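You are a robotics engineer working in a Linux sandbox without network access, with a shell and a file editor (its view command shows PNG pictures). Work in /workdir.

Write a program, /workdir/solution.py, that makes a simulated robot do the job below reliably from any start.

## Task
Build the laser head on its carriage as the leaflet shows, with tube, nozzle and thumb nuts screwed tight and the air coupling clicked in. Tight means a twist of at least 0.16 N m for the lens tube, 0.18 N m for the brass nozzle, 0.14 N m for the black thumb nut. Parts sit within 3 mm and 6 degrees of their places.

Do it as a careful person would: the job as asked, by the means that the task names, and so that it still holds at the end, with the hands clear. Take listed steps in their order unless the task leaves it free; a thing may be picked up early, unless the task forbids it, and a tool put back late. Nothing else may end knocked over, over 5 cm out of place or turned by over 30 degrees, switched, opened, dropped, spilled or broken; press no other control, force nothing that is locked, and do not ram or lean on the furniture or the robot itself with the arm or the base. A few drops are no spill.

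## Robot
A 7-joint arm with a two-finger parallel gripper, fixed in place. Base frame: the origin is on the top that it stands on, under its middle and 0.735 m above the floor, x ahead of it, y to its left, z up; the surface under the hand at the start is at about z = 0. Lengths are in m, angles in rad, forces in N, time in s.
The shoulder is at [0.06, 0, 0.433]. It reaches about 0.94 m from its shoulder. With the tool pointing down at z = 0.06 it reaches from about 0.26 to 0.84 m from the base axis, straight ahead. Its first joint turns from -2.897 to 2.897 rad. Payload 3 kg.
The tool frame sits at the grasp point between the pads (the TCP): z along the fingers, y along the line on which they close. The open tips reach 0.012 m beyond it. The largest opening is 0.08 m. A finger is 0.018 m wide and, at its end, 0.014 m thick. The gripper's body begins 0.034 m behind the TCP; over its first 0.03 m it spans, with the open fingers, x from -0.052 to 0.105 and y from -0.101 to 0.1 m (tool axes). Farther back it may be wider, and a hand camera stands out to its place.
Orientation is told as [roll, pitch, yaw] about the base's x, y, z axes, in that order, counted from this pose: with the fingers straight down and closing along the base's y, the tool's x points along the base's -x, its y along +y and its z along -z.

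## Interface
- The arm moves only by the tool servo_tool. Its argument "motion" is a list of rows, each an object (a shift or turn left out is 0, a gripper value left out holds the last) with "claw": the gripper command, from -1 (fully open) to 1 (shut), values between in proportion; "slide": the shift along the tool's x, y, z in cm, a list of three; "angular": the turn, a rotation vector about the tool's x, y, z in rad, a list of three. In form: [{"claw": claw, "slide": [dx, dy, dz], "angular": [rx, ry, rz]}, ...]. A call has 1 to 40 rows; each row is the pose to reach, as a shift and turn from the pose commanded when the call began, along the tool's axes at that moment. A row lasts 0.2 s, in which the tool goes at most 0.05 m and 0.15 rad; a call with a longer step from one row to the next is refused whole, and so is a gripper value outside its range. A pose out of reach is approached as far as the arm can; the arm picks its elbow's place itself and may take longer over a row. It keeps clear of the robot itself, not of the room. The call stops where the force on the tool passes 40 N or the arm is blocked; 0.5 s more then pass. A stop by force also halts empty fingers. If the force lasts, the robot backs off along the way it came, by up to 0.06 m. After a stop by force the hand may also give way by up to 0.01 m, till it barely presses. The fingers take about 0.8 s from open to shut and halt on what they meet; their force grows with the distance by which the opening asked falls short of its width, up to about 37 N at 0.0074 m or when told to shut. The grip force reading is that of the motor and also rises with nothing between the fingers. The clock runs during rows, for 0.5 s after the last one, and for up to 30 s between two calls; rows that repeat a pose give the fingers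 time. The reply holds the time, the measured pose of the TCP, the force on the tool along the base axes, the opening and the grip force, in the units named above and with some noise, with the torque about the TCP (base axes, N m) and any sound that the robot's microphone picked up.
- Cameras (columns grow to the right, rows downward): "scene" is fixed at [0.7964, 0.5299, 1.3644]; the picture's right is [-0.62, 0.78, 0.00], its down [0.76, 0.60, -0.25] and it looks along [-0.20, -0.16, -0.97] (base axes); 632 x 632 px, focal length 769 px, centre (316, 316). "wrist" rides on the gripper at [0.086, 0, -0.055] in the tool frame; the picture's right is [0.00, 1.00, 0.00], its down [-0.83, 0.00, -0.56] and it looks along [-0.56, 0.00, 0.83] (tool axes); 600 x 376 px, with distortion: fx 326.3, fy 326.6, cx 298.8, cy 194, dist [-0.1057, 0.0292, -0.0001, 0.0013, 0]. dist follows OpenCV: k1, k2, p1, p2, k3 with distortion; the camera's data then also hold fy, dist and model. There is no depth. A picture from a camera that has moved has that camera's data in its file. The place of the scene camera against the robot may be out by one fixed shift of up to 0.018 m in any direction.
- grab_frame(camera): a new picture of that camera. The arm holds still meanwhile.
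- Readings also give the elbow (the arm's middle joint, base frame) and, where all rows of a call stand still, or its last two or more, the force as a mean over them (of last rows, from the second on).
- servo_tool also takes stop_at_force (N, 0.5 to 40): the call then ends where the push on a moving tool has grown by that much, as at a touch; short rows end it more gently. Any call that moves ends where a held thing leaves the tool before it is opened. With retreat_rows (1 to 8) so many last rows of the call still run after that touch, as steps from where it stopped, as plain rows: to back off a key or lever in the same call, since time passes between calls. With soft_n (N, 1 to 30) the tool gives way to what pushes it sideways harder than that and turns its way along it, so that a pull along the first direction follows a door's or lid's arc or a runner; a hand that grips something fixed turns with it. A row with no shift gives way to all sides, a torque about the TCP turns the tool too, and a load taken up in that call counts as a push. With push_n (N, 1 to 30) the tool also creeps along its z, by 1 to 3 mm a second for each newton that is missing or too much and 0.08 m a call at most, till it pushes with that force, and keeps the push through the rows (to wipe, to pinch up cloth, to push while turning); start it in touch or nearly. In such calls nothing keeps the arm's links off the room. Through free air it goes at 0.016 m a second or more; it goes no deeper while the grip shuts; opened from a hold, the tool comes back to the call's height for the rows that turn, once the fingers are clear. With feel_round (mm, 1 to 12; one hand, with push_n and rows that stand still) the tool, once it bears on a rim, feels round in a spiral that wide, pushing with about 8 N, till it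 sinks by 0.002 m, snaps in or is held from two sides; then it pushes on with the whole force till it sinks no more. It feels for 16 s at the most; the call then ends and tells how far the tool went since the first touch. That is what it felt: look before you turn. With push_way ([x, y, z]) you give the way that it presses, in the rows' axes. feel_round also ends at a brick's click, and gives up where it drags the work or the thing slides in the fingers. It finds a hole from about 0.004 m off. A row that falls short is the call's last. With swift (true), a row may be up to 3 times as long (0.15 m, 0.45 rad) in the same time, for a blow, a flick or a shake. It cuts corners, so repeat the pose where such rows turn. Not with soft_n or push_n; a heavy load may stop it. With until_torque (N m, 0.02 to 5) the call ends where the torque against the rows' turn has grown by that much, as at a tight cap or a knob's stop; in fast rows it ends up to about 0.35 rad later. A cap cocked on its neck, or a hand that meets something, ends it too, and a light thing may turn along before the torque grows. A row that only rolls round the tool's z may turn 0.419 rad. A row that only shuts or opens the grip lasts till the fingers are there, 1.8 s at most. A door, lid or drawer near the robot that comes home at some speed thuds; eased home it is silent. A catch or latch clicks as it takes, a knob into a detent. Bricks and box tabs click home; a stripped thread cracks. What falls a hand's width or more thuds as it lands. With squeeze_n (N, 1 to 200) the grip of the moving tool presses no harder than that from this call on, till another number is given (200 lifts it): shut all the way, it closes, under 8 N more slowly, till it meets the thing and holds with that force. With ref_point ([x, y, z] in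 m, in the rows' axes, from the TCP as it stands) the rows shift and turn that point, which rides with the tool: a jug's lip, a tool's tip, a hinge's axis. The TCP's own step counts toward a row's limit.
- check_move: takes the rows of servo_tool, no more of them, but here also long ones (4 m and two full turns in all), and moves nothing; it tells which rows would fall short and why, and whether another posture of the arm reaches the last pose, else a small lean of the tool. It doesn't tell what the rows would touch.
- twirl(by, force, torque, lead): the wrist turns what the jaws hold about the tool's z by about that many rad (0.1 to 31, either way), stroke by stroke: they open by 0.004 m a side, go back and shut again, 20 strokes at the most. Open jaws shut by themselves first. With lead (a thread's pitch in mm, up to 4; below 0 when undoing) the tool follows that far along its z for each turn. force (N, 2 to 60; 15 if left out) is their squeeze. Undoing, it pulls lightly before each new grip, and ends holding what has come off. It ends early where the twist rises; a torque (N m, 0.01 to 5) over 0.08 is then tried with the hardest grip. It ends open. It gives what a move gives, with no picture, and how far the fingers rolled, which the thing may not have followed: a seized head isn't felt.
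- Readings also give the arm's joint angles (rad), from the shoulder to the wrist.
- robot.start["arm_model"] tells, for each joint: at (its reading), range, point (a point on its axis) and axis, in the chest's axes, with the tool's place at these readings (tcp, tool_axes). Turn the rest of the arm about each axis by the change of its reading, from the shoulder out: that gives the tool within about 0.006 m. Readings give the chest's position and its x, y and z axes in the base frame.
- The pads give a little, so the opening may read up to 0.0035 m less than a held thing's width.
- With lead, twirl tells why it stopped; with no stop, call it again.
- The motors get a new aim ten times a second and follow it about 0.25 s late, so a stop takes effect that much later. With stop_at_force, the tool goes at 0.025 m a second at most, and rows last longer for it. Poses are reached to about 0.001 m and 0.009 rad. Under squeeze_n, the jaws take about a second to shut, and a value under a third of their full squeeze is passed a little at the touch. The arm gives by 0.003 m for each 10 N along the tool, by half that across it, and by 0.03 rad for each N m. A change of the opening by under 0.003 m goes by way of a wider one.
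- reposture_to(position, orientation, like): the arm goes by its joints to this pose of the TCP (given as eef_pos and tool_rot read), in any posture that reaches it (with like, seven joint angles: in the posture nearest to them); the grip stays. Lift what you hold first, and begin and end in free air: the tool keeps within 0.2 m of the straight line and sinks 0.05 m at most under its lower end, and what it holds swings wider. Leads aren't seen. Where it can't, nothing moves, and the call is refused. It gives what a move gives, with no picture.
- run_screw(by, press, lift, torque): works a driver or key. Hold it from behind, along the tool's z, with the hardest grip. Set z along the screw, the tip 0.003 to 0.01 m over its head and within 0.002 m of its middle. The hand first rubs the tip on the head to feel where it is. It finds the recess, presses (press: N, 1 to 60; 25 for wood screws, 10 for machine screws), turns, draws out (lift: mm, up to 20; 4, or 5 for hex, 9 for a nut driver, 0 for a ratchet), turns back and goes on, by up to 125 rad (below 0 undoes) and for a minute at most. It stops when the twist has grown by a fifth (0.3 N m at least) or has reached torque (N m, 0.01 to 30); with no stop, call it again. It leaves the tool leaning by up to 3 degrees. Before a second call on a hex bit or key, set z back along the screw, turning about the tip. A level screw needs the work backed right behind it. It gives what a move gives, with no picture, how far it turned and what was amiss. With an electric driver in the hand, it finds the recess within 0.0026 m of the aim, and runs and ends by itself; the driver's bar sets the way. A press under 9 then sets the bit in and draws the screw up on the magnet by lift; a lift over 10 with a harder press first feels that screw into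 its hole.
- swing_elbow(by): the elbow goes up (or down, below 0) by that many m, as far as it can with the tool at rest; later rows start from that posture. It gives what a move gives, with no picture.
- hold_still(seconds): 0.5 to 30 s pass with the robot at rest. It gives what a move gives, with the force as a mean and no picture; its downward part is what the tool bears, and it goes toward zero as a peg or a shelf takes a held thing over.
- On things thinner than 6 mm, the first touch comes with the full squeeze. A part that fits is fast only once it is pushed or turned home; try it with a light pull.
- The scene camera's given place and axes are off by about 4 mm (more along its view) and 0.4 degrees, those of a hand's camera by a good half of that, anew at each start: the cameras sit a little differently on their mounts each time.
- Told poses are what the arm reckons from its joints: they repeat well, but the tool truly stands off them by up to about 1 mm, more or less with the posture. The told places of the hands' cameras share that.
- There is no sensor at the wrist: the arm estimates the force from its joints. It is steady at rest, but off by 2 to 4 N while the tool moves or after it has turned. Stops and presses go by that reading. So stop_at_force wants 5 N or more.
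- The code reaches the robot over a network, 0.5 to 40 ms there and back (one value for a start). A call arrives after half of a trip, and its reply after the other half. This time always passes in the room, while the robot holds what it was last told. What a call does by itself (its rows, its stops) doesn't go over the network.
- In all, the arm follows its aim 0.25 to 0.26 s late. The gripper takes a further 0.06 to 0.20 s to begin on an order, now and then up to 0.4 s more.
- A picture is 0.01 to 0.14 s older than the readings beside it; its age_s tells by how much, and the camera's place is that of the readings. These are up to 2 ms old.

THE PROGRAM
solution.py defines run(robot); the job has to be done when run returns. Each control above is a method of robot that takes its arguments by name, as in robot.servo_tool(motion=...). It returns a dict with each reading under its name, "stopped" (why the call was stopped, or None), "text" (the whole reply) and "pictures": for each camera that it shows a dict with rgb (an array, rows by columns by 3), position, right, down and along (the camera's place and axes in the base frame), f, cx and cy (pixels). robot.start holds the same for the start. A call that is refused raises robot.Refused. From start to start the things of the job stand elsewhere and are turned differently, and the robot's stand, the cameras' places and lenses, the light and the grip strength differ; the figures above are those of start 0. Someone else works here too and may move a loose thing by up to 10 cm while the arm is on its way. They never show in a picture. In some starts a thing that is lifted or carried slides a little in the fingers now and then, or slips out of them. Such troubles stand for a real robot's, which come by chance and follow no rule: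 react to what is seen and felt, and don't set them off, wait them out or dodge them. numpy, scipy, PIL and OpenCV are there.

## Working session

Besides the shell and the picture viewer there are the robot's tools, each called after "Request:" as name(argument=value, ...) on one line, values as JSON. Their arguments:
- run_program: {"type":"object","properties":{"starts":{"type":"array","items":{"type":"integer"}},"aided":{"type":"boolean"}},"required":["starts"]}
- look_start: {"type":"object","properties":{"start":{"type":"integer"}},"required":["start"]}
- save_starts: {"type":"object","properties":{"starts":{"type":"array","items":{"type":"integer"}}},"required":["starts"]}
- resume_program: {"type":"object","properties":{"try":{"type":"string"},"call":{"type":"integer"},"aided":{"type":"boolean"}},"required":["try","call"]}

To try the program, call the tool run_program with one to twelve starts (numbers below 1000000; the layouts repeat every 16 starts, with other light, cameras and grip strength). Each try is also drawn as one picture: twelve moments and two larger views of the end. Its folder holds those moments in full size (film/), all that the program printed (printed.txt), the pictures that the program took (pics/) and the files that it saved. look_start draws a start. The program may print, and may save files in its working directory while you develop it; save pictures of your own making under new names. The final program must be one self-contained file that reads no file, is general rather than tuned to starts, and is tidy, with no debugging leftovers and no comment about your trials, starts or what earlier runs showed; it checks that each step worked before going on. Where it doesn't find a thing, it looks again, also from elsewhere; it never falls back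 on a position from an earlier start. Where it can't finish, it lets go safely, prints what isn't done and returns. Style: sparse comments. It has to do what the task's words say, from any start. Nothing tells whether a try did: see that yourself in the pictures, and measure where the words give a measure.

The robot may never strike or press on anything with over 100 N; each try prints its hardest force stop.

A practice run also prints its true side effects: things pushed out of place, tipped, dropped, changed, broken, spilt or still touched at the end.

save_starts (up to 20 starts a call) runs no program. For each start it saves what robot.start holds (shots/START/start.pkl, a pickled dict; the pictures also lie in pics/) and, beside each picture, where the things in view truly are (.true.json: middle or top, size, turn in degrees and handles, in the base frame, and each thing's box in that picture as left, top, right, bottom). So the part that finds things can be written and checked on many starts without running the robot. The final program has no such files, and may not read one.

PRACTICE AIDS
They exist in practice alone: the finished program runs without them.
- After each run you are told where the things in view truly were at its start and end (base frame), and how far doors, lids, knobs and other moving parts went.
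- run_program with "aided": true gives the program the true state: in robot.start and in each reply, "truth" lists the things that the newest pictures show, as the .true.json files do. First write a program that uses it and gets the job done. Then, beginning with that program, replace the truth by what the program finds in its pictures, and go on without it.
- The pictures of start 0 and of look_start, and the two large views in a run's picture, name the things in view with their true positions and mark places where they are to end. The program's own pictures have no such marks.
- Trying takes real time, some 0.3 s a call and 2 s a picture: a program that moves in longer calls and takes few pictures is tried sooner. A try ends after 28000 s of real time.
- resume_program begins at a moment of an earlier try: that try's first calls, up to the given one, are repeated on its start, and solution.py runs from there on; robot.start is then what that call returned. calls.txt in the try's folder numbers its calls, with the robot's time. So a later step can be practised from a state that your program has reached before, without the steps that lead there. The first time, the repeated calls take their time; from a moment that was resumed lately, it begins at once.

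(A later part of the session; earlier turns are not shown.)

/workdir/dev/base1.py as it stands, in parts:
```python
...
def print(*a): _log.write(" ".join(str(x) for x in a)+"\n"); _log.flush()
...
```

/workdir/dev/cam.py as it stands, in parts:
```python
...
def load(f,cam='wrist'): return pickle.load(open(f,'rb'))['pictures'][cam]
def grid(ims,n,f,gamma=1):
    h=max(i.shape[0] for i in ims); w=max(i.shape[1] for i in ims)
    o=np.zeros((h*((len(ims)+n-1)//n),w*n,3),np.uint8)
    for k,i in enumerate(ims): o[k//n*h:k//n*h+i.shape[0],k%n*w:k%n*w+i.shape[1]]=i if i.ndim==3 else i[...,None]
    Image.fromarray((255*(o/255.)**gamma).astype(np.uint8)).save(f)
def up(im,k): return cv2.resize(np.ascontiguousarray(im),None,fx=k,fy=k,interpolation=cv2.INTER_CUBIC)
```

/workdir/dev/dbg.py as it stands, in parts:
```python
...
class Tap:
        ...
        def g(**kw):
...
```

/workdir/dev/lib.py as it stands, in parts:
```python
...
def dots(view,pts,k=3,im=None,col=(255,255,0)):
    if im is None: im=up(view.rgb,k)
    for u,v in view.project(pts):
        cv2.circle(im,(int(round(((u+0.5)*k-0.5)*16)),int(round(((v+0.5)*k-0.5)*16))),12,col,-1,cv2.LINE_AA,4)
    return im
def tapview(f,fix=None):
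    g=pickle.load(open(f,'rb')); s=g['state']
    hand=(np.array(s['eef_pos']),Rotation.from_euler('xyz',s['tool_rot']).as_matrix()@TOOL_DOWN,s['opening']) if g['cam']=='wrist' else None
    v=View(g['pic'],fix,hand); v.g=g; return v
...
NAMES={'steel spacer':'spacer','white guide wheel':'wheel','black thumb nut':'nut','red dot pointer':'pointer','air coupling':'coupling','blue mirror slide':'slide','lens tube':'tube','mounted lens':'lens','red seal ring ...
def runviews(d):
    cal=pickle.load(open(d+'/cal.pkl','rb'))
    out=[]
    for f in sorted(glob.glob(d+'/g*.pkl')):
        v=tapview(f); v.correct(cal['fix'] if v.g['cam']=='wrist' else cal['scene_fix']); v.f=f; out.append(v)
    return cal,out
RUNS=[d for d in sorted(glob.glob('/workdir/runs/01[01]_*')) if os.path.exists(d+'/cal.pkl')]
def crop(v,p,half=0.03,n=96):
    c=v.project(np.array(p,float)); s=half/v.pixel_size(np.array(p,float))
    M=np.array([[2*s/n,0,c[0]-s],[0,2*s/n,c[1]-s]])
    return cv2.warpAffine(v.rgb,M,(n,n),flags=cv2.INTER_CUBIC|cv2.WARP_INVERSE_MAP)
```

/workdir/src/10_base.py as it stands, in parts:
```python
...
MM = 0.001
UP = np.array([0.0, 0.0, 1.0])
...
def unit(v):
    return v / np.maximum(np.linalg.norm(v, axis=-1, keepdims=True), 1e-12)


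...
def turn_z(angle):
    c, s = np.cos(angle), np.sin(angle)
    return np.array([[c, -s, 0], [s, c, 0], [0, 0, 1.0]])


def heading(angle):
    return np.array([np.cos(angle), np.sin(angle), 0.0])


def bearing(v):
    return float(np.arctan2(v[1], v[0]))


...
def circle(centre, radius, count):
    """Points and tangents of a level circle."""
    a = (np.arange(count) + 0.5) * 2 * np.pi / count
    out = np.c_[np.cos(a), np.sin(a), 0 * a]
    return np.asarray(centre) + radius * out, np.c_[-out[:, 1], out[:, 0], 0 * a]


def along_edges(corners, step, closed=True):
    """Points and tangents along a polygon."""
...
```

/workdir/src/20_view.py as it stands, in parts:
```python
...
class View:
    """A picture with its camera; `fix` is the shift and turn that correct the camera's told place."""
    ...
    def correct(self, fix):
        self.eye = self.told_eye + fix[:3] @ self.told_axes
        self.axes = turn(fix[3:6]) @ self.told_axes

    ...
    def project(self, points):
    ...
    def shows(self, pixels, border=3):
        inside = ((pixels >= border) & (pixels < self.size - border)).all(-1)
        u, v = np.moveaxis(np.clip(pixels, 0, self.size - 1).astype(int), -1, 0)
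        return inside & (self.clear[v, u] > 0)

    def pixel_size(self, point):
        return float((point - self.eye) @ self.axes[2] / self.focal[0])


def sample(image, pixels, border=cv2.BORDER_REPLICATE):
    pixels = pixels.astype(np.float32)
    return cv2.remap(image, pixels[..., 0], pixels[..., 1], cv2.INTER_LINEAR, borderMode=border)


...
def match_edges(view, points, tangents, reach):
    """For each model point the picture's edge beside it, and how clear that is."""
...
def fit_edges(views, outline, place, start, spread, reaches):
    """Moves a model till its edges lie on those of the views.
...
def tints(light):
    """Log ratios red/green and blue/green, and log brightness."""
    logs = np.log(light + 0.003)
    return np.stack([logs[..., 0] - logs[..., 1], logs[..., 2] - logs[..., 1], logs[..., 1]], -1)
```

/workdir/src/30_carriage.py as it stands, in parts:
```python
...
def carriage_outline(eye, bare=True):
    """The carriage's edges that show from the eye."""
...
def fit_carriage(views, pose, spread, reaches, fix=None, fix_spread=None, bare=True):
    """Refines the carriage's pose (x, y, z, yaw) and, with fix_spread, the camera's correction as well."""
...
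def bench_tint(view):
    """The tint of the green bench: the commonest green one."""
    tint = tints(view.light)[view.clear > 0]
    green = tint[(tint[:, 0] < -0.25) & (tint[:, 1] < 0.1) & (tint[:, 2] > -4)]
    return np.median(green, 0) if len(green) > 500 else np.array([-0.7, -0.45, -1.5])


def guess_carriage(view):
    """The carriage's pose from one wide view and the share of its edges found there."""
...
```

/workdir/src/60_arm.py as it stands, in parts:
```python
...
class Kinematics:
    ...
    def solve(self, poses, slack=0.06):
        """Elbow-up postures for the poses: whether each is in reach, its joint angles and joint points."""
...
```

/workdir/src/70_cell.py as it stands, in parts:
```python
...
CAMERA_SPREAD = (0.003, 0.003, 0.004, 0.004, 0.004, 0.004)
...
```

View /workdir/v/a.png

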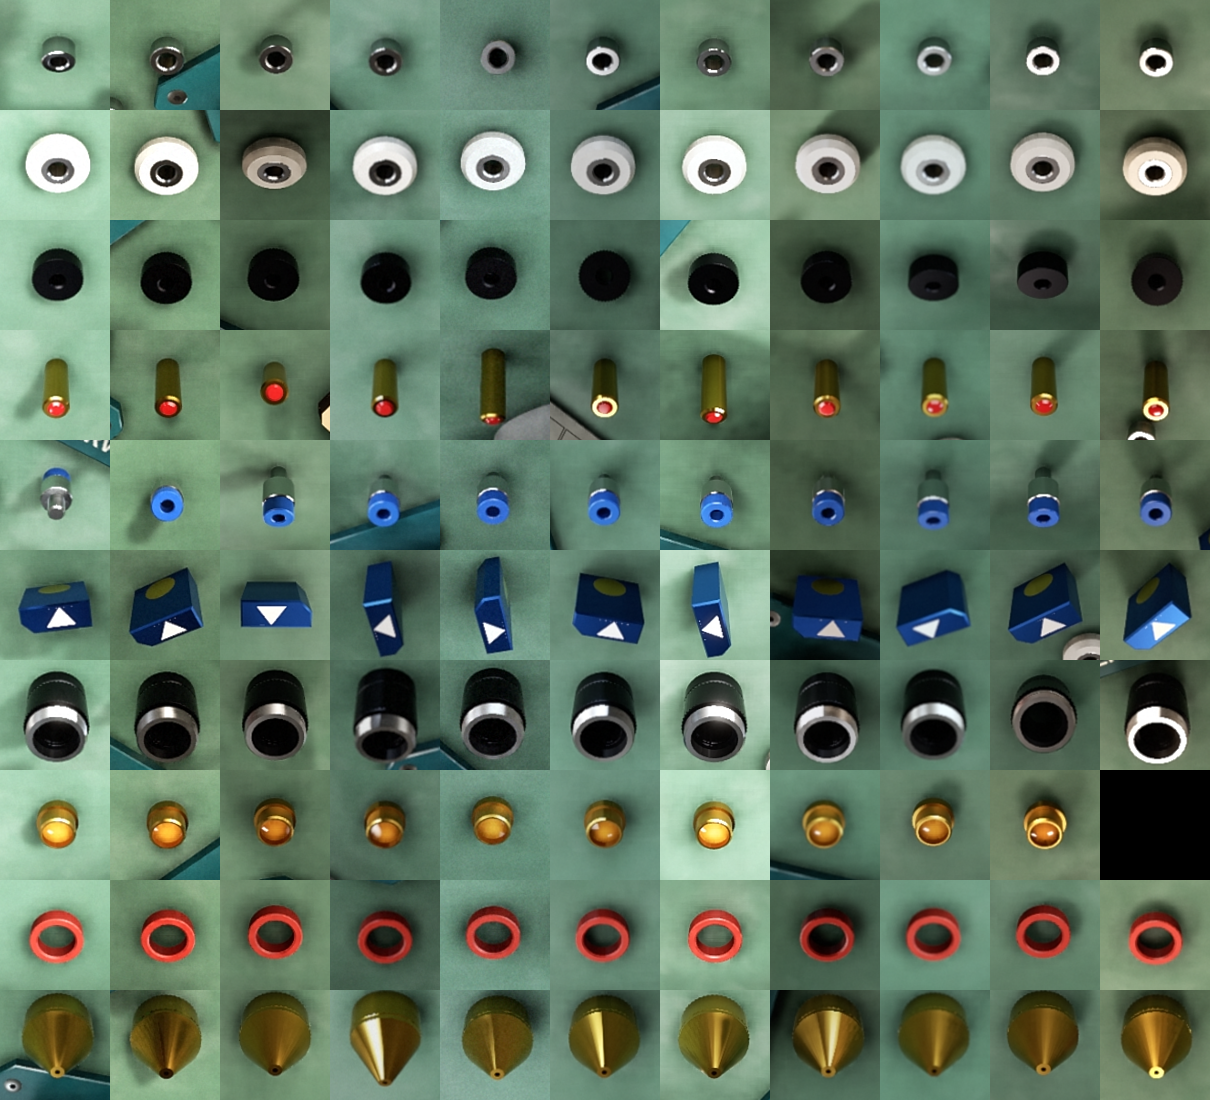

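```bash
cd /workdir/dev && python3 -c "
exec(open('lib.py').read())
ims=[]
for n in ['spacer','wheel','nut','pointer','coupling','slide','tube','lens']:
    fs=sorted(glob.glob('../runs/00[567]_start4/%s*_held.pkl'%n))
    if not fs: print(n,'none'); continue
    p=load(fs[-1]); ims.append(up(p['rgb'][196:376,210:390],2))
cal,vs=runviews('../runs/010_start10')
for v in vs:
    if v.g['tag']=='near air coupling':
        t=[t for t in v.g['truth'] if t['name']=='air coupling'][0]; ims.append(crop(v,t['centre'],0.022,360)); print(t)
cal,vs=runviews('../runs/011_start0')
for nm in ('blue mirror slide','brass nozzle','mounted lens'):
  for v in vs:
    if v.g['tag']=='near '+nm:
        t=[t for t in v.g['truth'] if t['name']==nm][0]; ims.append(crop(v,t['centre'],0.027,360))
grid(ims,4,'../v/a.png',0.8)"
```

```text
{'name': 'air coupling', 'centre': [0.212, 0.52, 0.015], 'size': [0.015, 0.015, 0.029], 'yaw': -168.0, 'tilt': 180, 'foot_top_z': [0.0, 0.029]}
```

View /workdir/v/a.png

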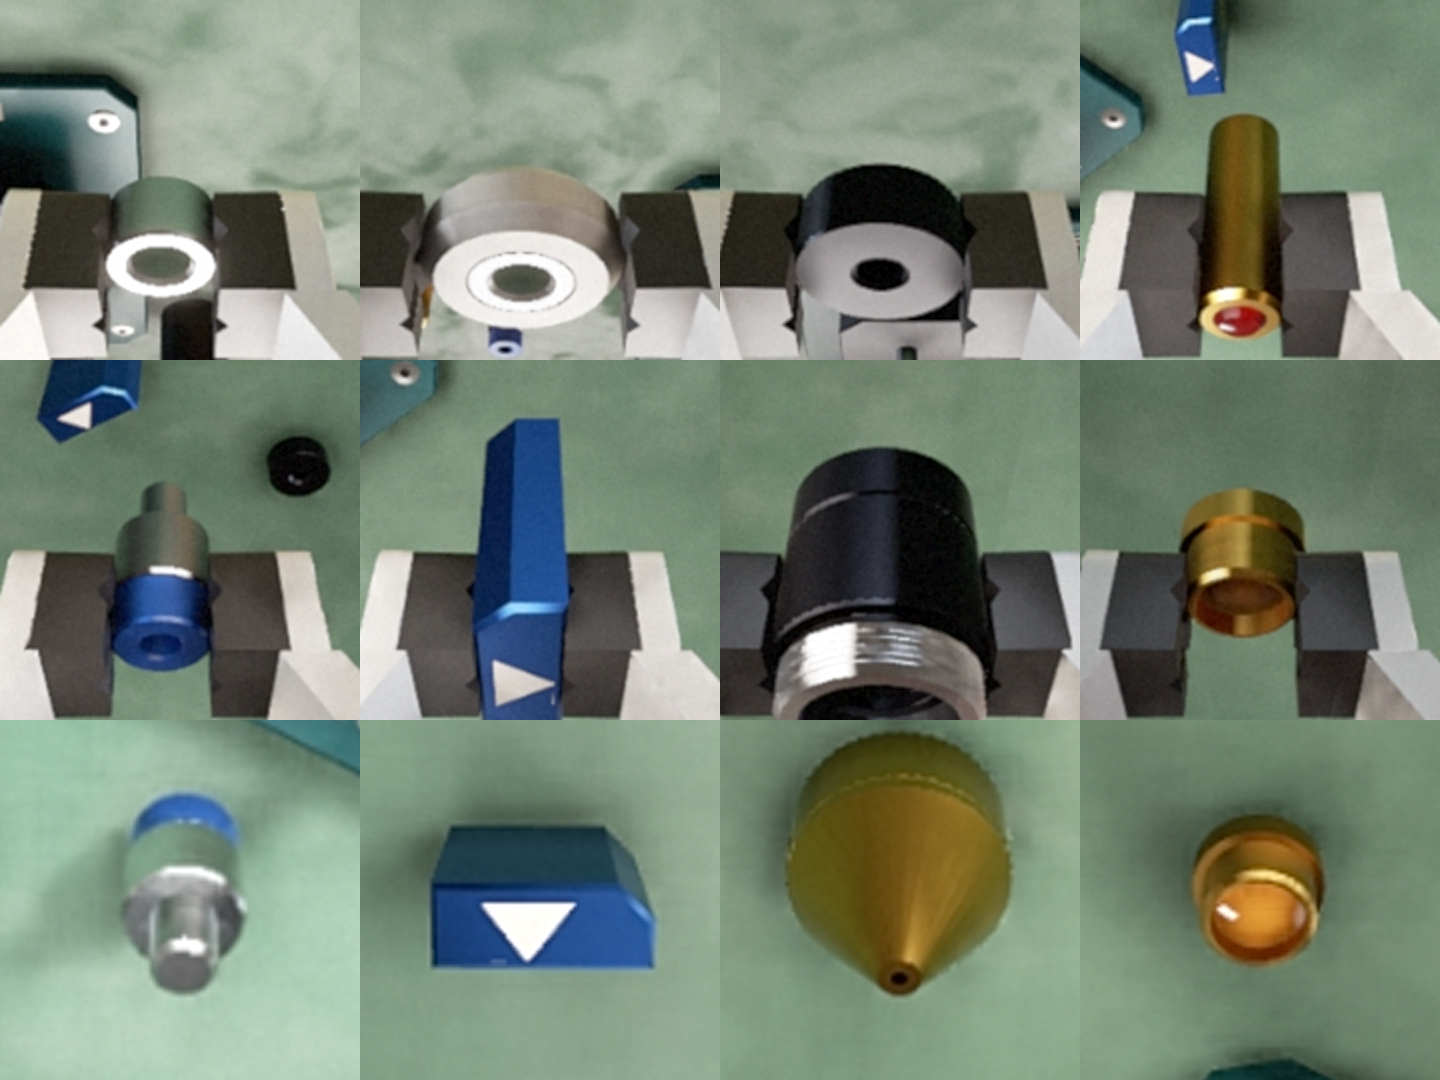

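```bash
cd /workdir && cat > src/40_parts.py <<'E'

# ---------------------------------------------------------------- the parts

RED, BLUE, BRASS, WHITE, BLACK, STEEL = range(1, 7)


class Shape:
    """A part's body, standing on its foot; sizes are given in mm."""
    radius = height = 0.0
    symmetric = False

    def material(self, points):
        raise NotImplementedError

    def trace(self, starts, ways, first, last):
        """The first material on each ray, or 0."""
        found = self.material(starts[..., None, :] + np.arange(first, last, 0.7 * MM)[:, None] * ways[..., None, :])
        return np.take_along_axis(found, (found > 0).argmax(-1)[..., None], -1)[..., 0]

    def visible(self, points, tangents, eye):
        free = self.trace(points, unit(eye - points), 1.6 * MM, np.hypot(2 * self.radius, self.height)) == 0
        return points[free], tangents[free]


class Turned(Shape):
    """Bands (z0, z1, r0, r1, material) round an axis, later ones over earlier ones, and the edges (z, r) that show."""
    CELL = 0.25

    def __init__(self, bands, edges, symmetric=False):
        self.radius = max(max(band[2:4]) for band in bands) * MM
        self.height = max(band[1] for band in bands) * MM
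        self.bands = [band for band in bands if band[4] and band[1] - band[0] > 2]
        self.edges, self.symmetric = edges, symmetric
        z, r = np.mgrid[-0.5:self.height / MM / self.CELL + 1, 0.5:self.radius / MM / self.CELL + 1] * self.CELL
        self.table = np.zeros(z.shape, np.uint8)
        for z0, z1, r0, r1, material in bands:
            self.table[(z > z0) & (z < z1) & (r < r0 + (r1 - r0) * (z - z0) / (z1 - z0))] = material

    def material(self, points):
        rows = np.clip(points[..., 2] / (self.CELL * MM) + 1, 0, len(self.table) - 1).astype(int)
        columns = np.minimum(np.hypot(points[..., 0], points[..., 1]) / (self.CELL * MM), self.table.shape[1] - 1)
        return self.table[rows, columns.astype(int)]

    def outline(self, eye):
        pieces = [circle((0, 0, z * MM), r * MM, int(12 + 3 * r)) for z, r in self.edges]
        for z0, z1, r0, r1, material in self.bands:
            cosine = (r0 + (r1 - r0) * (eye[2] / MM - z0) / (z1 - z0)) * MM / max(np.hypot(*eye[:2]), 1e-6)
            if abs(cosine) < 0.97:
                for side in (-1, 1):
                    out = heading(bearing(eye) + side * np.arccos(cosine))
                    pieces.append(along_edges([(r0 * out + z0 * UP) * MM, (r1 * out + z1 * UP) * MM], 0.002, False))
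        return self.visible(*(np.vstack(z) for z in zip(*pieces)), eye)


class Slide(Shape):
    """The mirror slide; its arrow points along x."""
    radius, height = 16 * MM, 36 * MM
    CORNERS = np.array([[6, -15, 0], [6, 15, 0], [0, 15, 0], [-6, 9, 0], [-6, -15, 0]]) * MM
    ARROW = np.array([[4.7, -2, 36], [-3.3, 4, 36], [-3.3, -8, 36]]) * MM

    def material(self, points):
        x, y, z = np.moveaxis(points / MM, -1, 0)
        inside = (np.abs(x) < 6) & (np.abs(y) < 15) & (y - x < 15) & (z > 0) & (z < 36)
        arrow = (z > 35) & (x > -3.3) & (np.abs(y + 2) < 0.75 * (4.7 - x))
        mirror = (x > 5) & (np.hypot(y, z - 12) < 8)
        return inside * np.where(arrow, WHITE, np.where(mirror, BRASS, BLUE))

    def outline(self, eye):
        top = self.CORNERS + self.height * UP
        pieces = [along_edges(corners, 0.002) for corners in (self.CORNERS, top, self.ARROW)]
        pieces += [along_edges(ends, 0.003, False) for ends in zip(self.CORNERS, top)]
        return self.visible(*(np.vstack(z) for z in zip(*pieces)), eye)


SHAPES = {
    "spacer": Turned([(0, 10, 8, 8, STEEL), (0.8, 9.2, 5, 5, BLACK), (0, 10, 4.4, 4.4, 0)],
                     [(0, 8), (10, 8), (0, 4.5), (10, 4.5)], True),
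    "wheel": Turned([(0, 3, 12.5, 15, WHITE), (3, 8.5, 15, 15, WHITE), (8.5, 11.5, 15, 12.5, WHITE),
                     (0, 11.5, 7.7, 7.7, STEEL), (0.8, 10.7, 5, 5, BLACK), (0, 11.5, 4.4, 4.4, 0)],
                    [(3, 15), (8.5, 15), (0, 7.7), (11.5, 7.7), (0, 4.5), (11.5, 4.5)], True),
    "nut": Turned([(0, 13, 12, 12, BLACK), (0, 13, 3.7, 3.7, 0)], [(0, 12), (13, 12)], True),
    "pointer": Turned([(0, 34, 6, 6, BRASS), (33, 34, 4, 4, RED)], [(0, 6), (34, 6), (34, 4)]),
    "coupling": Turned([(0, 10, 4, 4, STEEL), (10, 21, 7.5, 7.5, STEEL), (21, 29, 7, 7, BLUE), (26, 29, 3, 3, 0)],
                       [(0, 4), (10, 7.5), (21, 7.2), (29, 7), (29, 3)]),
    "slide": Slide(),
    "tube": Turned([(0, 8, 14.5, 14.5, BLACK), (8, 28, 15, 15, BLACK), (28, 36, 14, 14, STEEL),
                    (27, 35.2, 11.5, 11.5, BLACK), (0, 36, 8.5, 8.5, 0), (24, 36, 10.5, 10.5, 0)],
                   [(0, 14.5), (28, 14.2), (36, 14), (36, 10.8)]),
    "lens": Turned([(0, 5, 10, 10, BRASS), (5, 15, 8.3, 8.3, BRASS), (12, 15, 7, 7, 0)],
                   [(0, 10), (5, 10), (15, 8.3)]),
    "ring": Turned([(0, 8.5, 12.5, 12.5, RED), (0, 8.5, 9, 9, 0)], [(0, 12.5), (8.5, 12.5), (0, 9), (8.5, 9)], True),
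    "nozzle": Turned([(0, 15, 17.5, 17.5, BRASS), (15, 41, 17, 2.5, BRASS), (0, 14, 14, 14, 0)],
                     [(0, 17.5), (15, 17.5), (41, 2.5)]),
}
E
cd dev && cat > t3.py <<'E'
exec(open('lib.py').read())
# refine true poses by edge fit, gather material statistics
samples={m:[] for m in range(7)}; ims=[]; errs={}
for d in RUNS:
    cal,vs=runviews(d)
    for v in vs:
        if not v.g['tag'].startswith('near'): continue
        n=v.g['tag'][5:]; k=NAMES[n]; sh=SHAPES[k]
        ts=[t for t in v.g['truth'] if t['name']==n and t['tilt']==0]
        if not ts: continue
        t=min(ts,key=lambda t:np.linalg.norm(v.project(np.array(t['centre']))-v.centre))
        x0=np.array([*t['centre'][:2],np.radians(t['yaw'])])
        place=lambda x,view:(np.array([x[0],x[1],0]),turn_z(x[2]))
        x,(share,)=fit_edges([v],lambda x,view:sh.outline((view.eye-place(x,view)[0])@turn_z(x[2])),place,x0,(0.003,0.003,0.1 if k=='slide' else 1e-6),(4,3,2,2))
        errs.setdefault(k,[]).append([*(x-x0)[:2]*1000,np.degrees(x[2]-x0[2]),share])
        o,R=place(x,v); c=v.project(o+UP*sh.height/2); s=int(0.03/v.pixel_size(o))
        px=np.stack(np.meshgrid(np.arange(-s,s+1)+int(c[0]),np.arange(-s,s+1)+int(c[1])),-1).astype(float)
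        rays=v.rays(px.reshape(-1,2))@R; eye=(v.eye-o)@R; dist=np.linalg.norm(eye-UP*sh.height/2)
        lab=sh.trace(np.tile(eye,(len(rays),1)),rays,dist-0.03,dist+0.03).reshape(px.shape[:2])
        tint=sample(tints(v.light),px)-bench_tint(v); ok=v.shows(px)
        for m in range(7):
            mk=cv2.erode((lab==m).astype(np.uint8),np.ones((3,3),np.uint8))>0
            if (mk&ok).any():
                z=tint[mk&ok]; samples[m].append((k,z[np.random.randint(len(z),size=60)]))
        if d==RUNS[2] or d==RUNS[6]:
            pts,_=sh.outline(eye); im=dots(v,o+pts@R.T,4); cc=((c+0.5)*4).astype(int)
            ims.append(cv2.getRectSubPix(im,(260,260),tuple(map(float,cc))))
for k,e in errs.items(): e=np.array(e); print(k,len(e),'rms',np.sqrt((e[:,:3]**2).mean(0)),'share',np.percentile(e[:,3],[0,20,50]))
grid(ims,6,'../v/a.png')
cols={0:(0,160,0),1:(255,0,0),2:(0,80,255),3:(200,160,0),4:(255,255,255),5:(255,0,255),6:(0,255,255)}
out=[]
for (i,j,ri,rj) in ((0,1,(-2,5),(-3.5,3.5)),(0,2,(-2,5),(-5,2)),(1,2,(-3.5,3.5),(-5,2))):
    im=np.zeros((490,490,3),np.uint8)
    for g in range(-5,6):
        cv2.line(im,(int((g-ri[0])*70),0),(int((g-ri[0])*70),489),(90,90,90) if g==0 else (40,40,40)); cv2.line(im,(0,int((rj[1]-g)*70)),(489,int((rj[1]-g)*70)),(90,90,90) if g==0 else (40,40,40))
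    for m in (6,5,4,3,2,1,0):
        z=np.vstack([s for _,s in samples[m]]); z=z[np.random.randint(len(z),size=2000)]
        u=((z[:,i]-ri[0])*70).astype(int).clip(0,489); w=((rj[1]-z[:,j])*70).astype(int).clip(0,489); im[w,u]=cols[m]
    out.append(im)
grid(out,3,'../v/b.png')
for m in range(7):
    for k in sorted({k for k,_ in samples[m]}) if m else [None]:
        z=np.vstack([s for kk,s in samples[m] if kk==k or k is None]); print(m,k,np.percentile(z,[5,50,95],axis=0).T.round(2).tolist())
print([bench_tint(runviews(d)[1][0]).round(2).tolist() for d in RUNS])
E
python3 t3.py
```

```text
spacer 22 rms [0.6386 0.8301 0.    ] share [0.487  0.5412 0.6223]
nut 21 rms [0.9408 0.9182 0.    ] share [0.3576 0.5611 0.6459]
pointer 11 rms [0.44   0.7197 0.    ] share [0.51   0.6361 0.6869]
slide 11 rms [0.9837 0.779  0.5222] share [0.5802 0.6585 0.7494]
nozzle 11 rms [0.7356 1.0226 0.    ] share [0.5858 0.6019 0.6555]
wheel 21 rms [0.8002 0.9199 0.    ] share [0.3017 0.7607 0.8   ]
lens 10 rms [0.3722 0.9545 0.    ] share [0.6138 0.6193 0.6921]
tube 11 rms [0.6027 0.4436 0.    ] share [0.3783 0.4074 0.4674]
ring 11 rms [0.903  1.0045 0.    ] share [0.2604 0.6683 0.7546]
coupling 10 rms [0.7775 0.8538 0.    ] share [0.5955 0.6214 0.6471]
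0 None [[-0.14, -0.02, 0.1], [-0.1, -0.01, 0.08], [-1.22, -0.11, 0.25]]
1 pointer [[1.0, 3.14, 4.6], [-0.76, 0.28, 0.47], [-3.31, -1.86, 0.81]]
1 ring [[1.83, 2.92, 3.59], [-0.14, 0.04, 0.35], [-4.37, -1.94, -0.86]]
2 coupling [[-1.24, -0.83, 0.13], [1.31, 1.75, 2.34], [-3.42, -0.69, 0.05]]
2 slide [[-1.25, -0.7, -0.02], [0.77, 1.65, 2.27], [-3.63, -2.69, -0.14]]
3 lens [[0.59, 1.29, 2.05], [-2.34, -1.78, -0.42], [-2.5, -1.12, 0.64]]
3 nozzle [[0.43, 0.95, 1.36], [-2.25, -1.86, -0.92], [-2.92, -1.72, -0.18]]
3 pointer [[0.32, 0.59, 1.29], [-2.27, -1.51, -0.27], [-2.82, -1.72, 0.44]]
3 slide [[-0.17, 0.26, 0.47], [-1.97, -0.95, 1.04], [-2.52, -1.42, -0.77]]
4 slide [[0.35, 0.6, 0.66], [0.24, 0.39, 0.55], [0.42, 1.22, 1.98]]
4 wheel [[0.36, 0.58, 0.67], [0.21, 0.32, 0.46], [0.14, 0.96, 1.54]]
5 nut [[-0.08, 0.54, 0.72], [-0.06, 0.43, 0.61], [-4.97, -4.02, -1.86]]
5 spacer [[0.41, 0.57, 0.81], [-0.17, 0.3, 0.55], [-4.73, -3.62, -1.32]]
5 tube [[-0.05, 0.49, 0.69], [-0.07, 0.35, 0.56], [-4.72, -4.01, -2.18]]
5 wheel [[0.47, 0.65, 0.86], [-0.37, 0.28, 0.49], [-4.68, -3.59, -0.21]]
6 coupling [[-0.21, -0.08, 0.2], [-0.14, -0.03, 0.2], [-2.06, -1.04, -0.64]]
6 spacer [[-0.18, 0.45, 0.68], [-0.16, 0.23, 0.48], [-2.46, -1.03, 1.53]]
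6 tube [[0.25, 0.59, 0.76], [0.08, 0.32, 0.54], [-2.9, -0.6, 1.34]]
6 wheel [[0.4, 0.63, 0.73], [0.08, 0.32, 0.58], [-2.76, -0.79, 1.72]]
[[-0.5099999904632568, -0.36000001430511475, -0.46000000834465027], [-0.5099999904632568, -0.5400000214576721, -1.0700000524520874], [-0.4300000071525574, -0.44999998807907104, -1.059999942779541], [-0.6100000143051147, -0.3400000035762787, -1.350000023841858], [-0.5600000023841858, -0.23999999463558197, -1.0199999809265137], [-0.5799999833106995, -0.30000001192092896, -1.3300000429153442], [-0.36000001430511475, -0.25, -0.17000000178813934], [-0.41999998688697815, -0.6000000238418579, -1.2699999809265137], [-0.550000011920929, -0.5099999904632568, -2.240000009536743], [-0.6100000143051147, -0.30000001192092896, -1.1299999952316284], [-0.550000011920929, -0.4000000059604645, -1.6699999570846558], [-0.4699999988079071, -0.6299999952316284, -1.7799999713897705], [-0.6000000238418579, -0.3100000023841858, -1.0399999618530273]]
```

View /workdir/v/a.png

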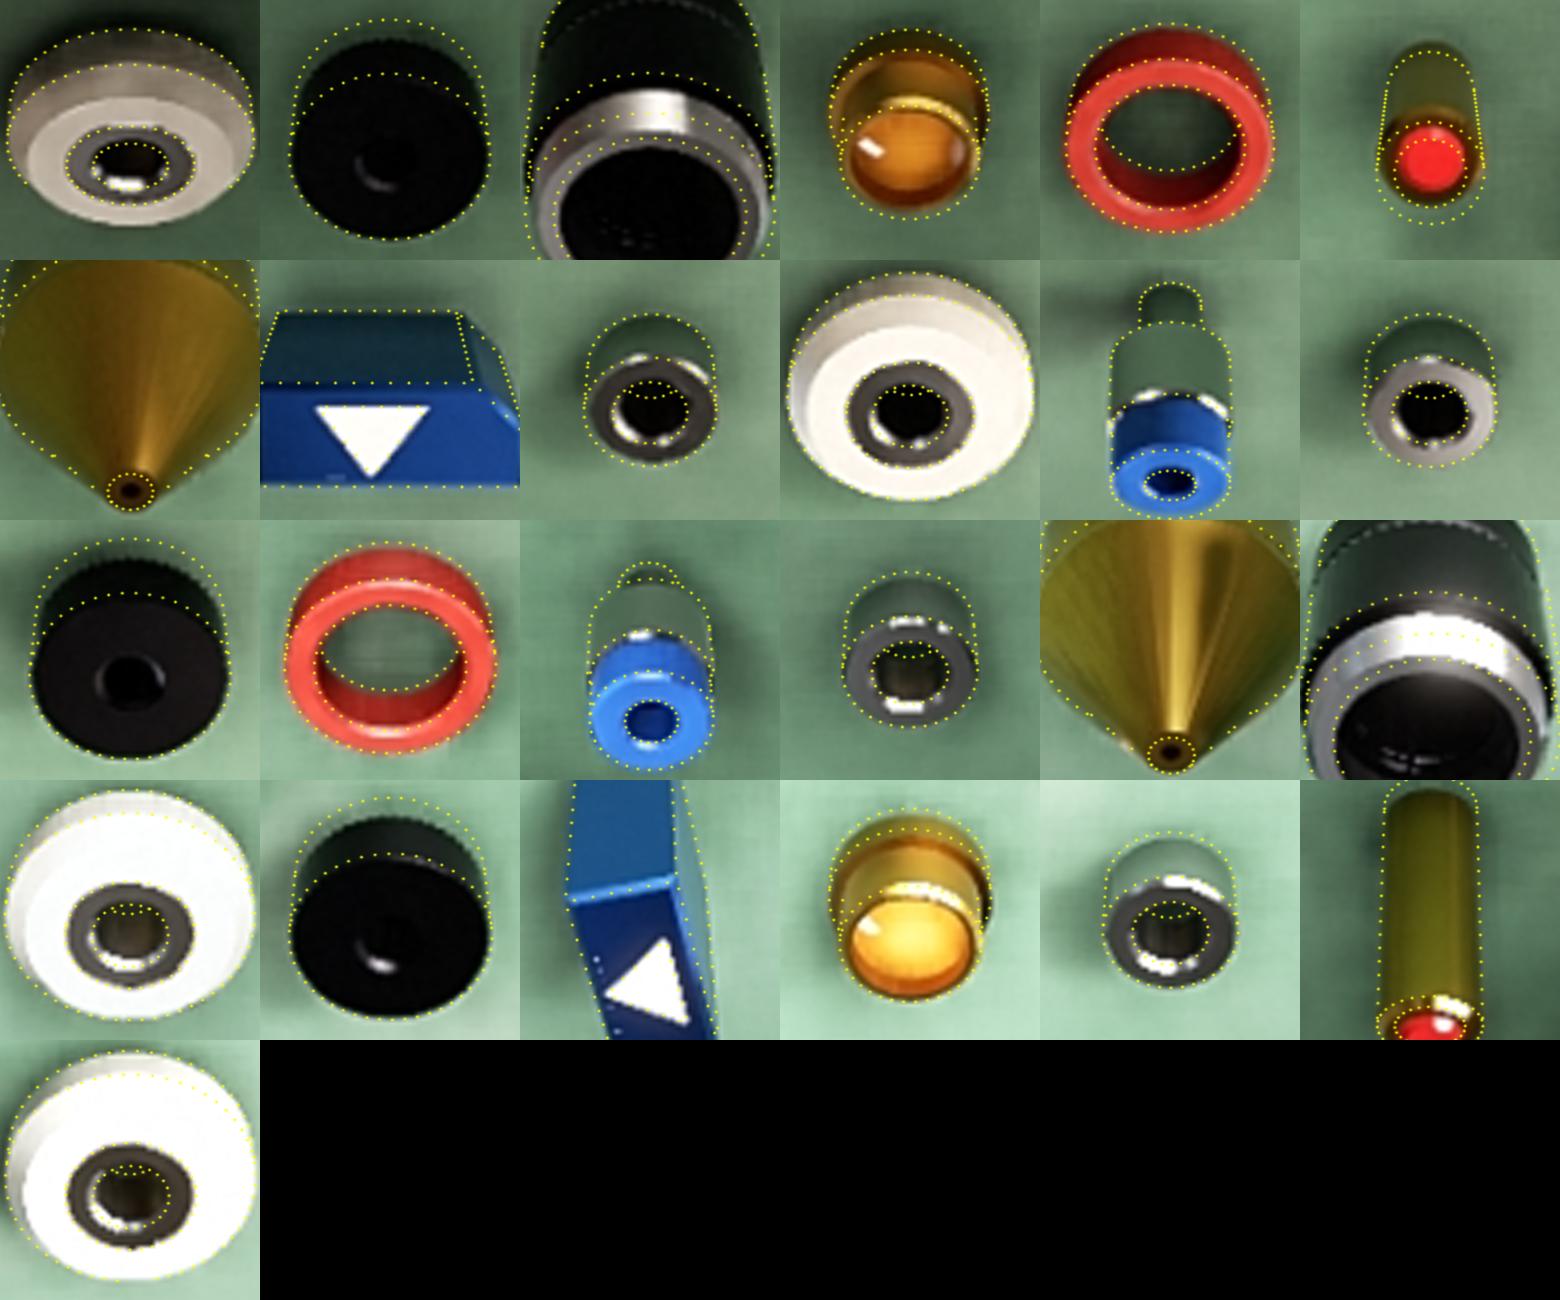

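View /workdir/v/b.png

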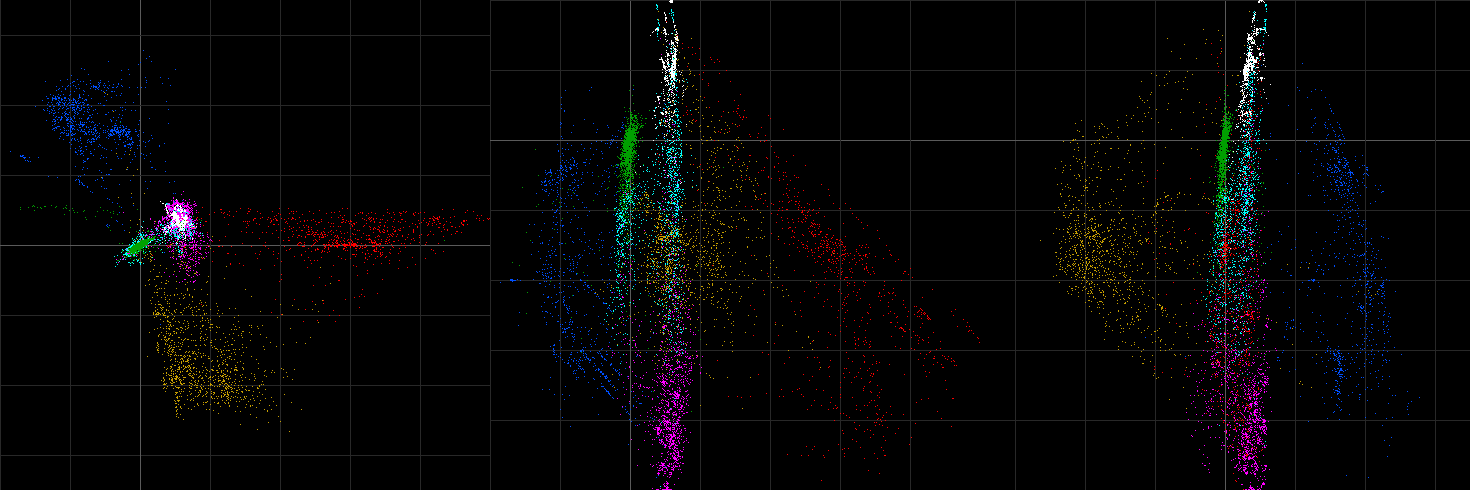

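```bash
cd /workdir/dev && cat > t4.py <<'E'
exec(open('lib.py').read())
for d in RUNS:
    cal,vs=runviews(d)
    pose=np.r_[cal['origin'],bearing(cal['frame'][:,0])]
    ws=[v for v in vs if v.g['cam']=='wrist']
    def vis(v):
        p,_=carriage_outline((v.eye-pose[:3])@turn_z(pose[3])); return v.shows(v.project(pose[:3]+p@turn_z(pose[3]).T)).mean()
    out=[]
    for sel in ([v for v in ws if v.g['tag']=='cal'],[v for v in ws if v.g['tag'] in('cal','wide') and vis(v)>0.3],[v for v in ws if vis(v)>0.3]):
        x,sh=fit_carriage(sel,pose,(0.01,0.01,0.0001,0.03),(4,3,2,2,2),cal['fix'],CAMERA_SPREAD)
        yaw=(np.degrees(x[3])+22.5)%45-22.5
        # errors of the parts
        es=[]
        for v in ws:
            v.correct(x[4:])
            if not v.g['tag'].startswith('near'): continue
            n=v.g['tag'][5:]; k=NAMES[n]; s=SHAPES[k]
            if k not in('spacer','wheel','ring','nozzle','coupling','lens'): continue
            ts=[t for t in v.g['truth'] if t['name']==n and t['tilt']==0]
            if not ts: continue
            t=min(ts,key=lambda t:np.linalg.norm(v.project(np.array(t['centre']))-v.centre))
            x0=np.array(t['centre'][:2]); place=lambda y,view:(np.array([y[0],y[1],0]),np.eye(3))
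            y,(share,)=fit_edges([v],lambda y,view:s.outline(view.eye-place(y,view)[0]),place,x0,(0.003,0.003),(6,4,3,2,2))
            es.append(np.r_[y-x0,0]@v.hand[1]*1000)
        es=np.array(es)
        print(d[-8:],len(sel),x[:2],'yaw %.2f'%yaw,(x[4:]*1000).round(1),'sh %.2f %.2f'%(min(sh),np.mean(sh)),'err',es.mean(0)[:2].round(2),es.std(0)[:2].round(2))
E
python3 t4.py
```

```text
_start10 4 [0.3143 0.5295] yaw -0.80 [ 2.3 -1.9 -0.9 -0.3  7.6 -8.6] sh 0.88 0.92 err [-0.24  0.92] [0.36 0.53]
_start10 7 [0.3143 0.5295] yaw -0.02 [ 0.8 -1.8 -1.1 -1.   0.2  2.4] sh 0.87 0.93 err [-0.27  0.59] [0.35 0.52]
_start10 11 [0.3143 0.5295] yaw -0.05 [ 0.9 -1.8 -1.1 -0.7  0.7  2.3] sh 0.67 0.88 err [-0.09  0.57] [0.49 0.59]
_start12 4 [0.4789 0.1856] yaw 0.42 [-1.3 -1.8  1.8  2.8 -3.8  3.1] sh 0.88 0.92 err [-0.57  0.6 ] [0.45 0.39]
_start12 7 [0.4789 0.1856] yaw -0.04 [-0.4 -1.6  1.8  2.1  0.5 -4.1] sh 0.80 0.92 err [-0.37  0.81] [0.5  0.39]
_start12 13 [0.4789 0.1856] yaw -0.05 [-0.4 -1.5  1.8  1.7  0.4 -4.5] sh 0.76 0.89 err [-0.55  0.77] [0.41 0.38]
1_start0 4 [0.481  0.1353] yaw -0.16 [ 0.3  1.1 -1.6 -1.1 -0.9  0.6] sh 0.86 0.91 err [1.02 0.42] [0.53 0.79]
1_start0 7 [0.481  0.1353] yaw -0.08 [ 0.3  1.2 -1.6 -1.5 -0.9  1.9] sh 0.85 0.90 err [0.89 0.38] [0.56 0.76]
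1_start0 10 [0.481  0.1353] yaw -0.01 [ 0.2  1.2 -1.5 -1.5 -1.2  2.6] sh 0.79 0.87 err [0.9  0.39] [0.54 0.77]
1_start1 4 [0.4694 0.2146] yaw 0.10 [ 1.4 -1.   3.6 -0.2 -1.6  2.2] sh 0.83 0.88 err [-0.62 -0.31] [0.48 0.35]
1_start1 7 [0.4694 0.2146] yaw 0.01 [ 2.1 -1.   3.5 -0.4  1.7  1.7] sh 0.66 0.83 err [-0.62 -0.17] [0.47 0.34]
1_start1 10 [0.4694 0.2146] yaw -0.01 [ 2.1 -1.   3.4 -0.2  1.5  1.4] sh 0.66 0.82 err [-0.54 -0.19] [0.45 0.34]
_start11 4 [0.4563 0.2251] yaw 0.06 [ 0.3 -3.  -2.3 -1.9 -1.5  4.2] sh 0.82 0.92 err [ 0.49 -0.35] [1.25 1.08]
_start11 7 [0.4563 0.2251] yaw 0.09 [ 0.4 -2.9 -2.3 -2.3 -1.2  4.9] sh 0.81 0.89 err [ 0.49 -0.34] [1.26 1.08]
_start11 9 [0.4563 0.2251] yaw 0.09 [ 0.4 -2.9 -2.2 -2.2 -1.3  4.8] sh 0.82 0.89 err [ 0.5  -0.34] [1.26 1.08]
_start13 4 [ 0.3998 -0.2789] yaw 0.07 [ 0.3  2.5 -1.7  5.5 -3.5  0.2] sh 0.79 0.87 err [-0.29 -0.88] [0.36 0.45]
_start13 7 [ 0.3998 -0.2789] yaw -0.06 [ 1.   2.6 -1.6  5.1 -0.1 -0.8] sh 0.77 0.87 err [-0.32 -0.76] [0.37 0.46]
_start13 8 [ 0.3998 -0.2789] yaw -0.03 [ 1.1  2.5 -1.6  5.4  0.2 -0.4] sh 0.77 0.87 err [-0.3  -0.72] [0.37 0.45]
_start18 4 [0.2773 0.4716] yaw 0.71 [-3.4 -0.3  0.6 -0.6 -9.5 12.2] sh 0.71 0.88 err [-0.86 -0.66] [0.44 0.48]
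_start18 7 [0.2772 0.4715] yaw -0.02 [-1.8 -0.2  0.6 -1.4 -2.1  1.2] sh 0.64 0.83 err [-0.88 -0.33] [0.44 0.48]
_start18 11 [0.2773 0.4715] yaw -0.00 [-1.8 -0.2  0.6 -1.2 -1.9  2. ] sh 0.65 0.87 err [-0.91 -0.35] [0.44 0.48]/workdir/dev/t4.py:26: RuntimeWarning: Mean of empty slice.
  print(d[-8:],len(sel),x[:2],'yaw %.2f'%yaw,(x[4:]*1000).round(1),'sh %.2f %.2f'%(min(sh),np.mean(sh)),'err',es.mean(0)[:2].round(2),es.std(0)[:2].round(2))
numpy/_core/_methods.py:144: RuntimeWarning: invalid value encountered in scalar divide
  ret = ret.dtype.type(ret / rcount)
Traceback (most recent call last):
  File "/workdir/dev/t4.py", line 26, in <module>
    print(d[-8:],len(sel),x[:2],'yaw %.2f'%yaw,(x[4:]*1000).round(1),'sh %.2f %.2f'%(min(sh),np.mean(sh)),'err',es.mean(0)[:2].round(2),es.std(0)[:2].round(2))
                                                                                                                ~~~~~~~~~~^^^^
IndexError: invalid index to scalar variable.
```

```bash
cd /workdir/dev && cat > t5.py <<'E'
exec(open('lib.py').read())
st=pickle.load(open('../shots/15/start.pkl','rb'))
sc=View(st['pictures']['scene']); rough,share=guess_carriage(sc); print(rough,share); rough=rough*(1,1,0,1)
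vs=[tapview(f) for f in sorted(glob.glob('../runs/011_start15/g*.pkl'))]
fix=np.zeros(6); views=[]
for v in vs:
    views.append(v)
    if len(views)==1:
        starts = [rough + (x, y, 0, 0) for x in np.arange(-2, 3) * 0.009 for y in np.arange(-2, 3) * 0.009]
        fits = [fit_carriage(views, s, (0.01, 0.01, 0.004, 0.03), (8, 5, 3, 2)) for s in starts]
        pose = max(fits, key=lambda fit: fit[1][0])[0]; print(pose, max(f[1][0] for f in fits))
    x, shares = fit_carriage(views, pose * (1, 1, 0, 1), (0.01, 0.01, 0.0001, 0.03), (12, 8, 6, 4, 3, 2, 2), fix, CAMERA_SPREAD)
    pose,fix=x[:4],x[4:]; print(x,shares)
E
python3 t5.py
```

```text
[ 0.5381  0.2391 -0.0025  3.1504] 0.7076365351676941
[0.53   0.2307 0.0006 3.1389] 0.8616659045219421
[ 0.5311  0.2307 -0.      3.1321 -0.0001  0.0004 -0.0012 -0.0028 -0.0034 -0.0022] [0.8158189058303833]
[ 0.5272  0.232   0.      3.135  -0.0029 -0.0018 -0.0002 -0.0016 -0.0039 -0.0034] [0.8789383172988892, 0.641863226890564]
[ 0.5279  0.2314 -0.      3.133  -0.004  -0.0015 -0.0002 -0.0019 -0.0057 -0.0043] [0.6135111451148987, 0.6454660296440125, 0.08418957889080048]
[ 0.529   0.2345 -0.      3.1302 -0.0003 -0.0007 -0.0006 -0.0068 -0.0029 -0.0023] [0.6029768586158752, 0.522225022315979, 0.14340750873088837, 0.8672066926956177]
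```

```bash
cd /workdir/dev && cat > t6.py <<'E'
exec(open('lib.py').read())
for d in RUNS:
    cal,vs=runviews(d)
    pose=np.r_[cal['origin'],bearing(cal['frame'][:,0])]
    ws=[v for v in vs if v.g['cam']=='wrist']
    def vis(v):
        p,_=carriage_outline((v.eye-pose[:3])@turn_z(pose[3])); return v.shows(v.project(pose[:3]+p@turn_z(pose[3]).T)).mean()
    x,sh=fit_carriage([v for v in ws if vis(v)>0.3],pose,(0.01,0.01,0.0001,0.03),(4,3,2,2,2),cal['fix'],CAMERA_SPREAD)
    cal['fix']=x[4:]; cal['origin']=x[:3]; cal['frame']=turn_z(x[3]); pickle.dump(cal,open(d+'/cal.pkl','wb'))
E
python3 t6.py
cat > t7.py <<'E'
exec(open('lib.py').read())
data={}
for d in RUNS:
    cal,vs=runviews(d)
    for v in vs:
        if v.g['cam']!='wrist': continue
        for t in v.g['truth']:
            if t['name'] not in NAMES or t['tilt'] or t['foot_top_z'][0]>0.001: continue
            c=np.array(t['centre']); k=NAMES[t['name']]
            if k!='slide' and v.pixel_size(c)<0.00062 and v.shows(v.project(c+np.array([[0,0,0],[0,0,.02],[.02,0,0],[-.02,0,0],[0,.02,0],[0,-.02,0]]))).all(): data.setdefault(k,[]).append((v,c))
for k,items in data.items():
    s=SHAPES[k]; rows={e:[] for e in s.edges}
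    for v,c in items:
        place=lambda y,view:(np.array([y[0],y[1],0]),np.eye(3))
        y,(share,)=fit_edges([v],lambda y,view:s.outline(view.eye-place(y,view)[0]),place,c[:2],(0.003,0.003),(5,4,3,2,2))
        o=np.r_[y,0]
        for z,r in s.edges:
            p,tg=s.visible(*circle((0,0,z*MM),r*MM,48),v.eye-o)
            if len(p)<3: continue
            tar,nor,w=match_edges(v,o+p,tg,4); px=v.project(o+p)
            out=unit(p*(1,1,0))
            a=((v.project(o+p+out*MM)-px)*nor).sum(1); b=((v.project(o+p+UP*MM)-px)*nor).sum(1); m=((tar-px)*nor).sum(1)
            rows[z,r].append(np.c_[a,b,m,w])
    print(k,len(items))
    for e,z in rows.items():
        if not z: continue
        z=np.vstack(z); x=np.zeros(2)
        for sc in (2,1,1,.7,.5,.5,.5):
            w=z[:,3]/(1+((z[:,2]-z[:,:2]@x)/sc)**2)**2
            x=np.linalg.solve(z[:,:2].T@(z[:,:2]*w[:,None])+np.eye(2),z[:,:2].T@(w*z[:,2]))
        print('   ',e,'-> z %.2f r %.2f'%(e[0]+x[1],e[1]+x[0]),'n',len(z),'inl %.2f'%np.mean(z[:,3]*(abs(z[:,2]-z[:,:2]@x)<0.7)))
E
python3 t7.py
```

```text
tube 23
    (0, 14.5) -> z 0.42 r 14.67 n 502 inl 0.72
    (28, 14.2) -> z 28.78 r 14.60 n 559 inl 0.34
    (36, 14) -> z 35.16 r 13.64 n 1104 inl 0.37
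    (36, 10.8) -> z 36.55 r 10.27 n 1104 inl 0.62
pointer 24
    (0, 6) -> z 1.12 r 5.82 n 575 inl 0.63
    (34, 6) -> z 33.97 r 5.98 n 1152 inl 0.65
    (34, 4) -> z 34.01 r 4.01 n 1152 inl 0.36
nozzle 22
    (0, 17.5) -> z -0.15 r 17.45 n 481 inl 0.92
    (15, 17.5) -> z 15.19 r 17.72 n 808 inl 0.64
    (41, 2.5) -> z 40.75 r 2.95 n 1056 inl 0.78
spacer 42
    (0, 8) -> z 0.89 r 7.94 n 984 inl 0.69
    (10, 8) -> z 10.02 r 7.89 n 2016 inl 0.71
    (0, 4.5) -> z -2.44 r 5.29 n 400 inl 0.13
    (10, 4.5) -> z 9.64 r 4.37 n 2016 inl 0.66
nut 43
    (0, 12) -> z -1.14 r 11.43 n 943 inl 0.34
    (13, 12) -> z 13.08 r 11.91 n 2064 inl 0.66
wheel 49
    (3, 15) -> z 3.23 r 14.84 n 1092 inl 0.92
    (8.5, 15) -> z 8.26 r 14.95 n 2042 inl 0.88
    (11.5, 7.7) -> z 11.50 r 7.73 n 2352 inl 0.87
    (0, 4.5) -> z -1.73 r 4.13 n 296 inl 0.46
    (11.5, 4.5) -> z 11.28 r 4.97 n 2352 inl 0.60
lens 23
    (0, 10) -> z -0.21 r 9.95 n 533 inl 0.66
    (5, 10) -> z 5.44 r 10.07 n 734 inl 0.70
    (15, 8.3) -> z 14.53 r 7.99 n 1104 inl 0.59
ring 16
    (0, 12.5) -> z 0.66 r 12.34 n 361 inl 0.72
    (8.5, 12.5) -> z 8.46 r 12.30 n 768 inl 0.91
    (0, 9) -> z 0.36 r 9.48 n 324 inl 0.60
    (8.5, 9) -> z 8.11 r 9.03 n 768 inl 0.89
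coupling 22
    (0, 4) -> z 1.09 r 3.78 n 496 inl 0.64
    (10, 7.5) -> z 10.85 r 7.36 n 527 inl 0.63
    (21, 7.2) -> z 20.98 r 7.19 n 585 inl 0.62
    (29, 7) -> z 28.85 r 6.83 n 1056 inl 0.75
    (29, 3) -> z 28.98 r 3.02 n 1056 inl 0.82
```

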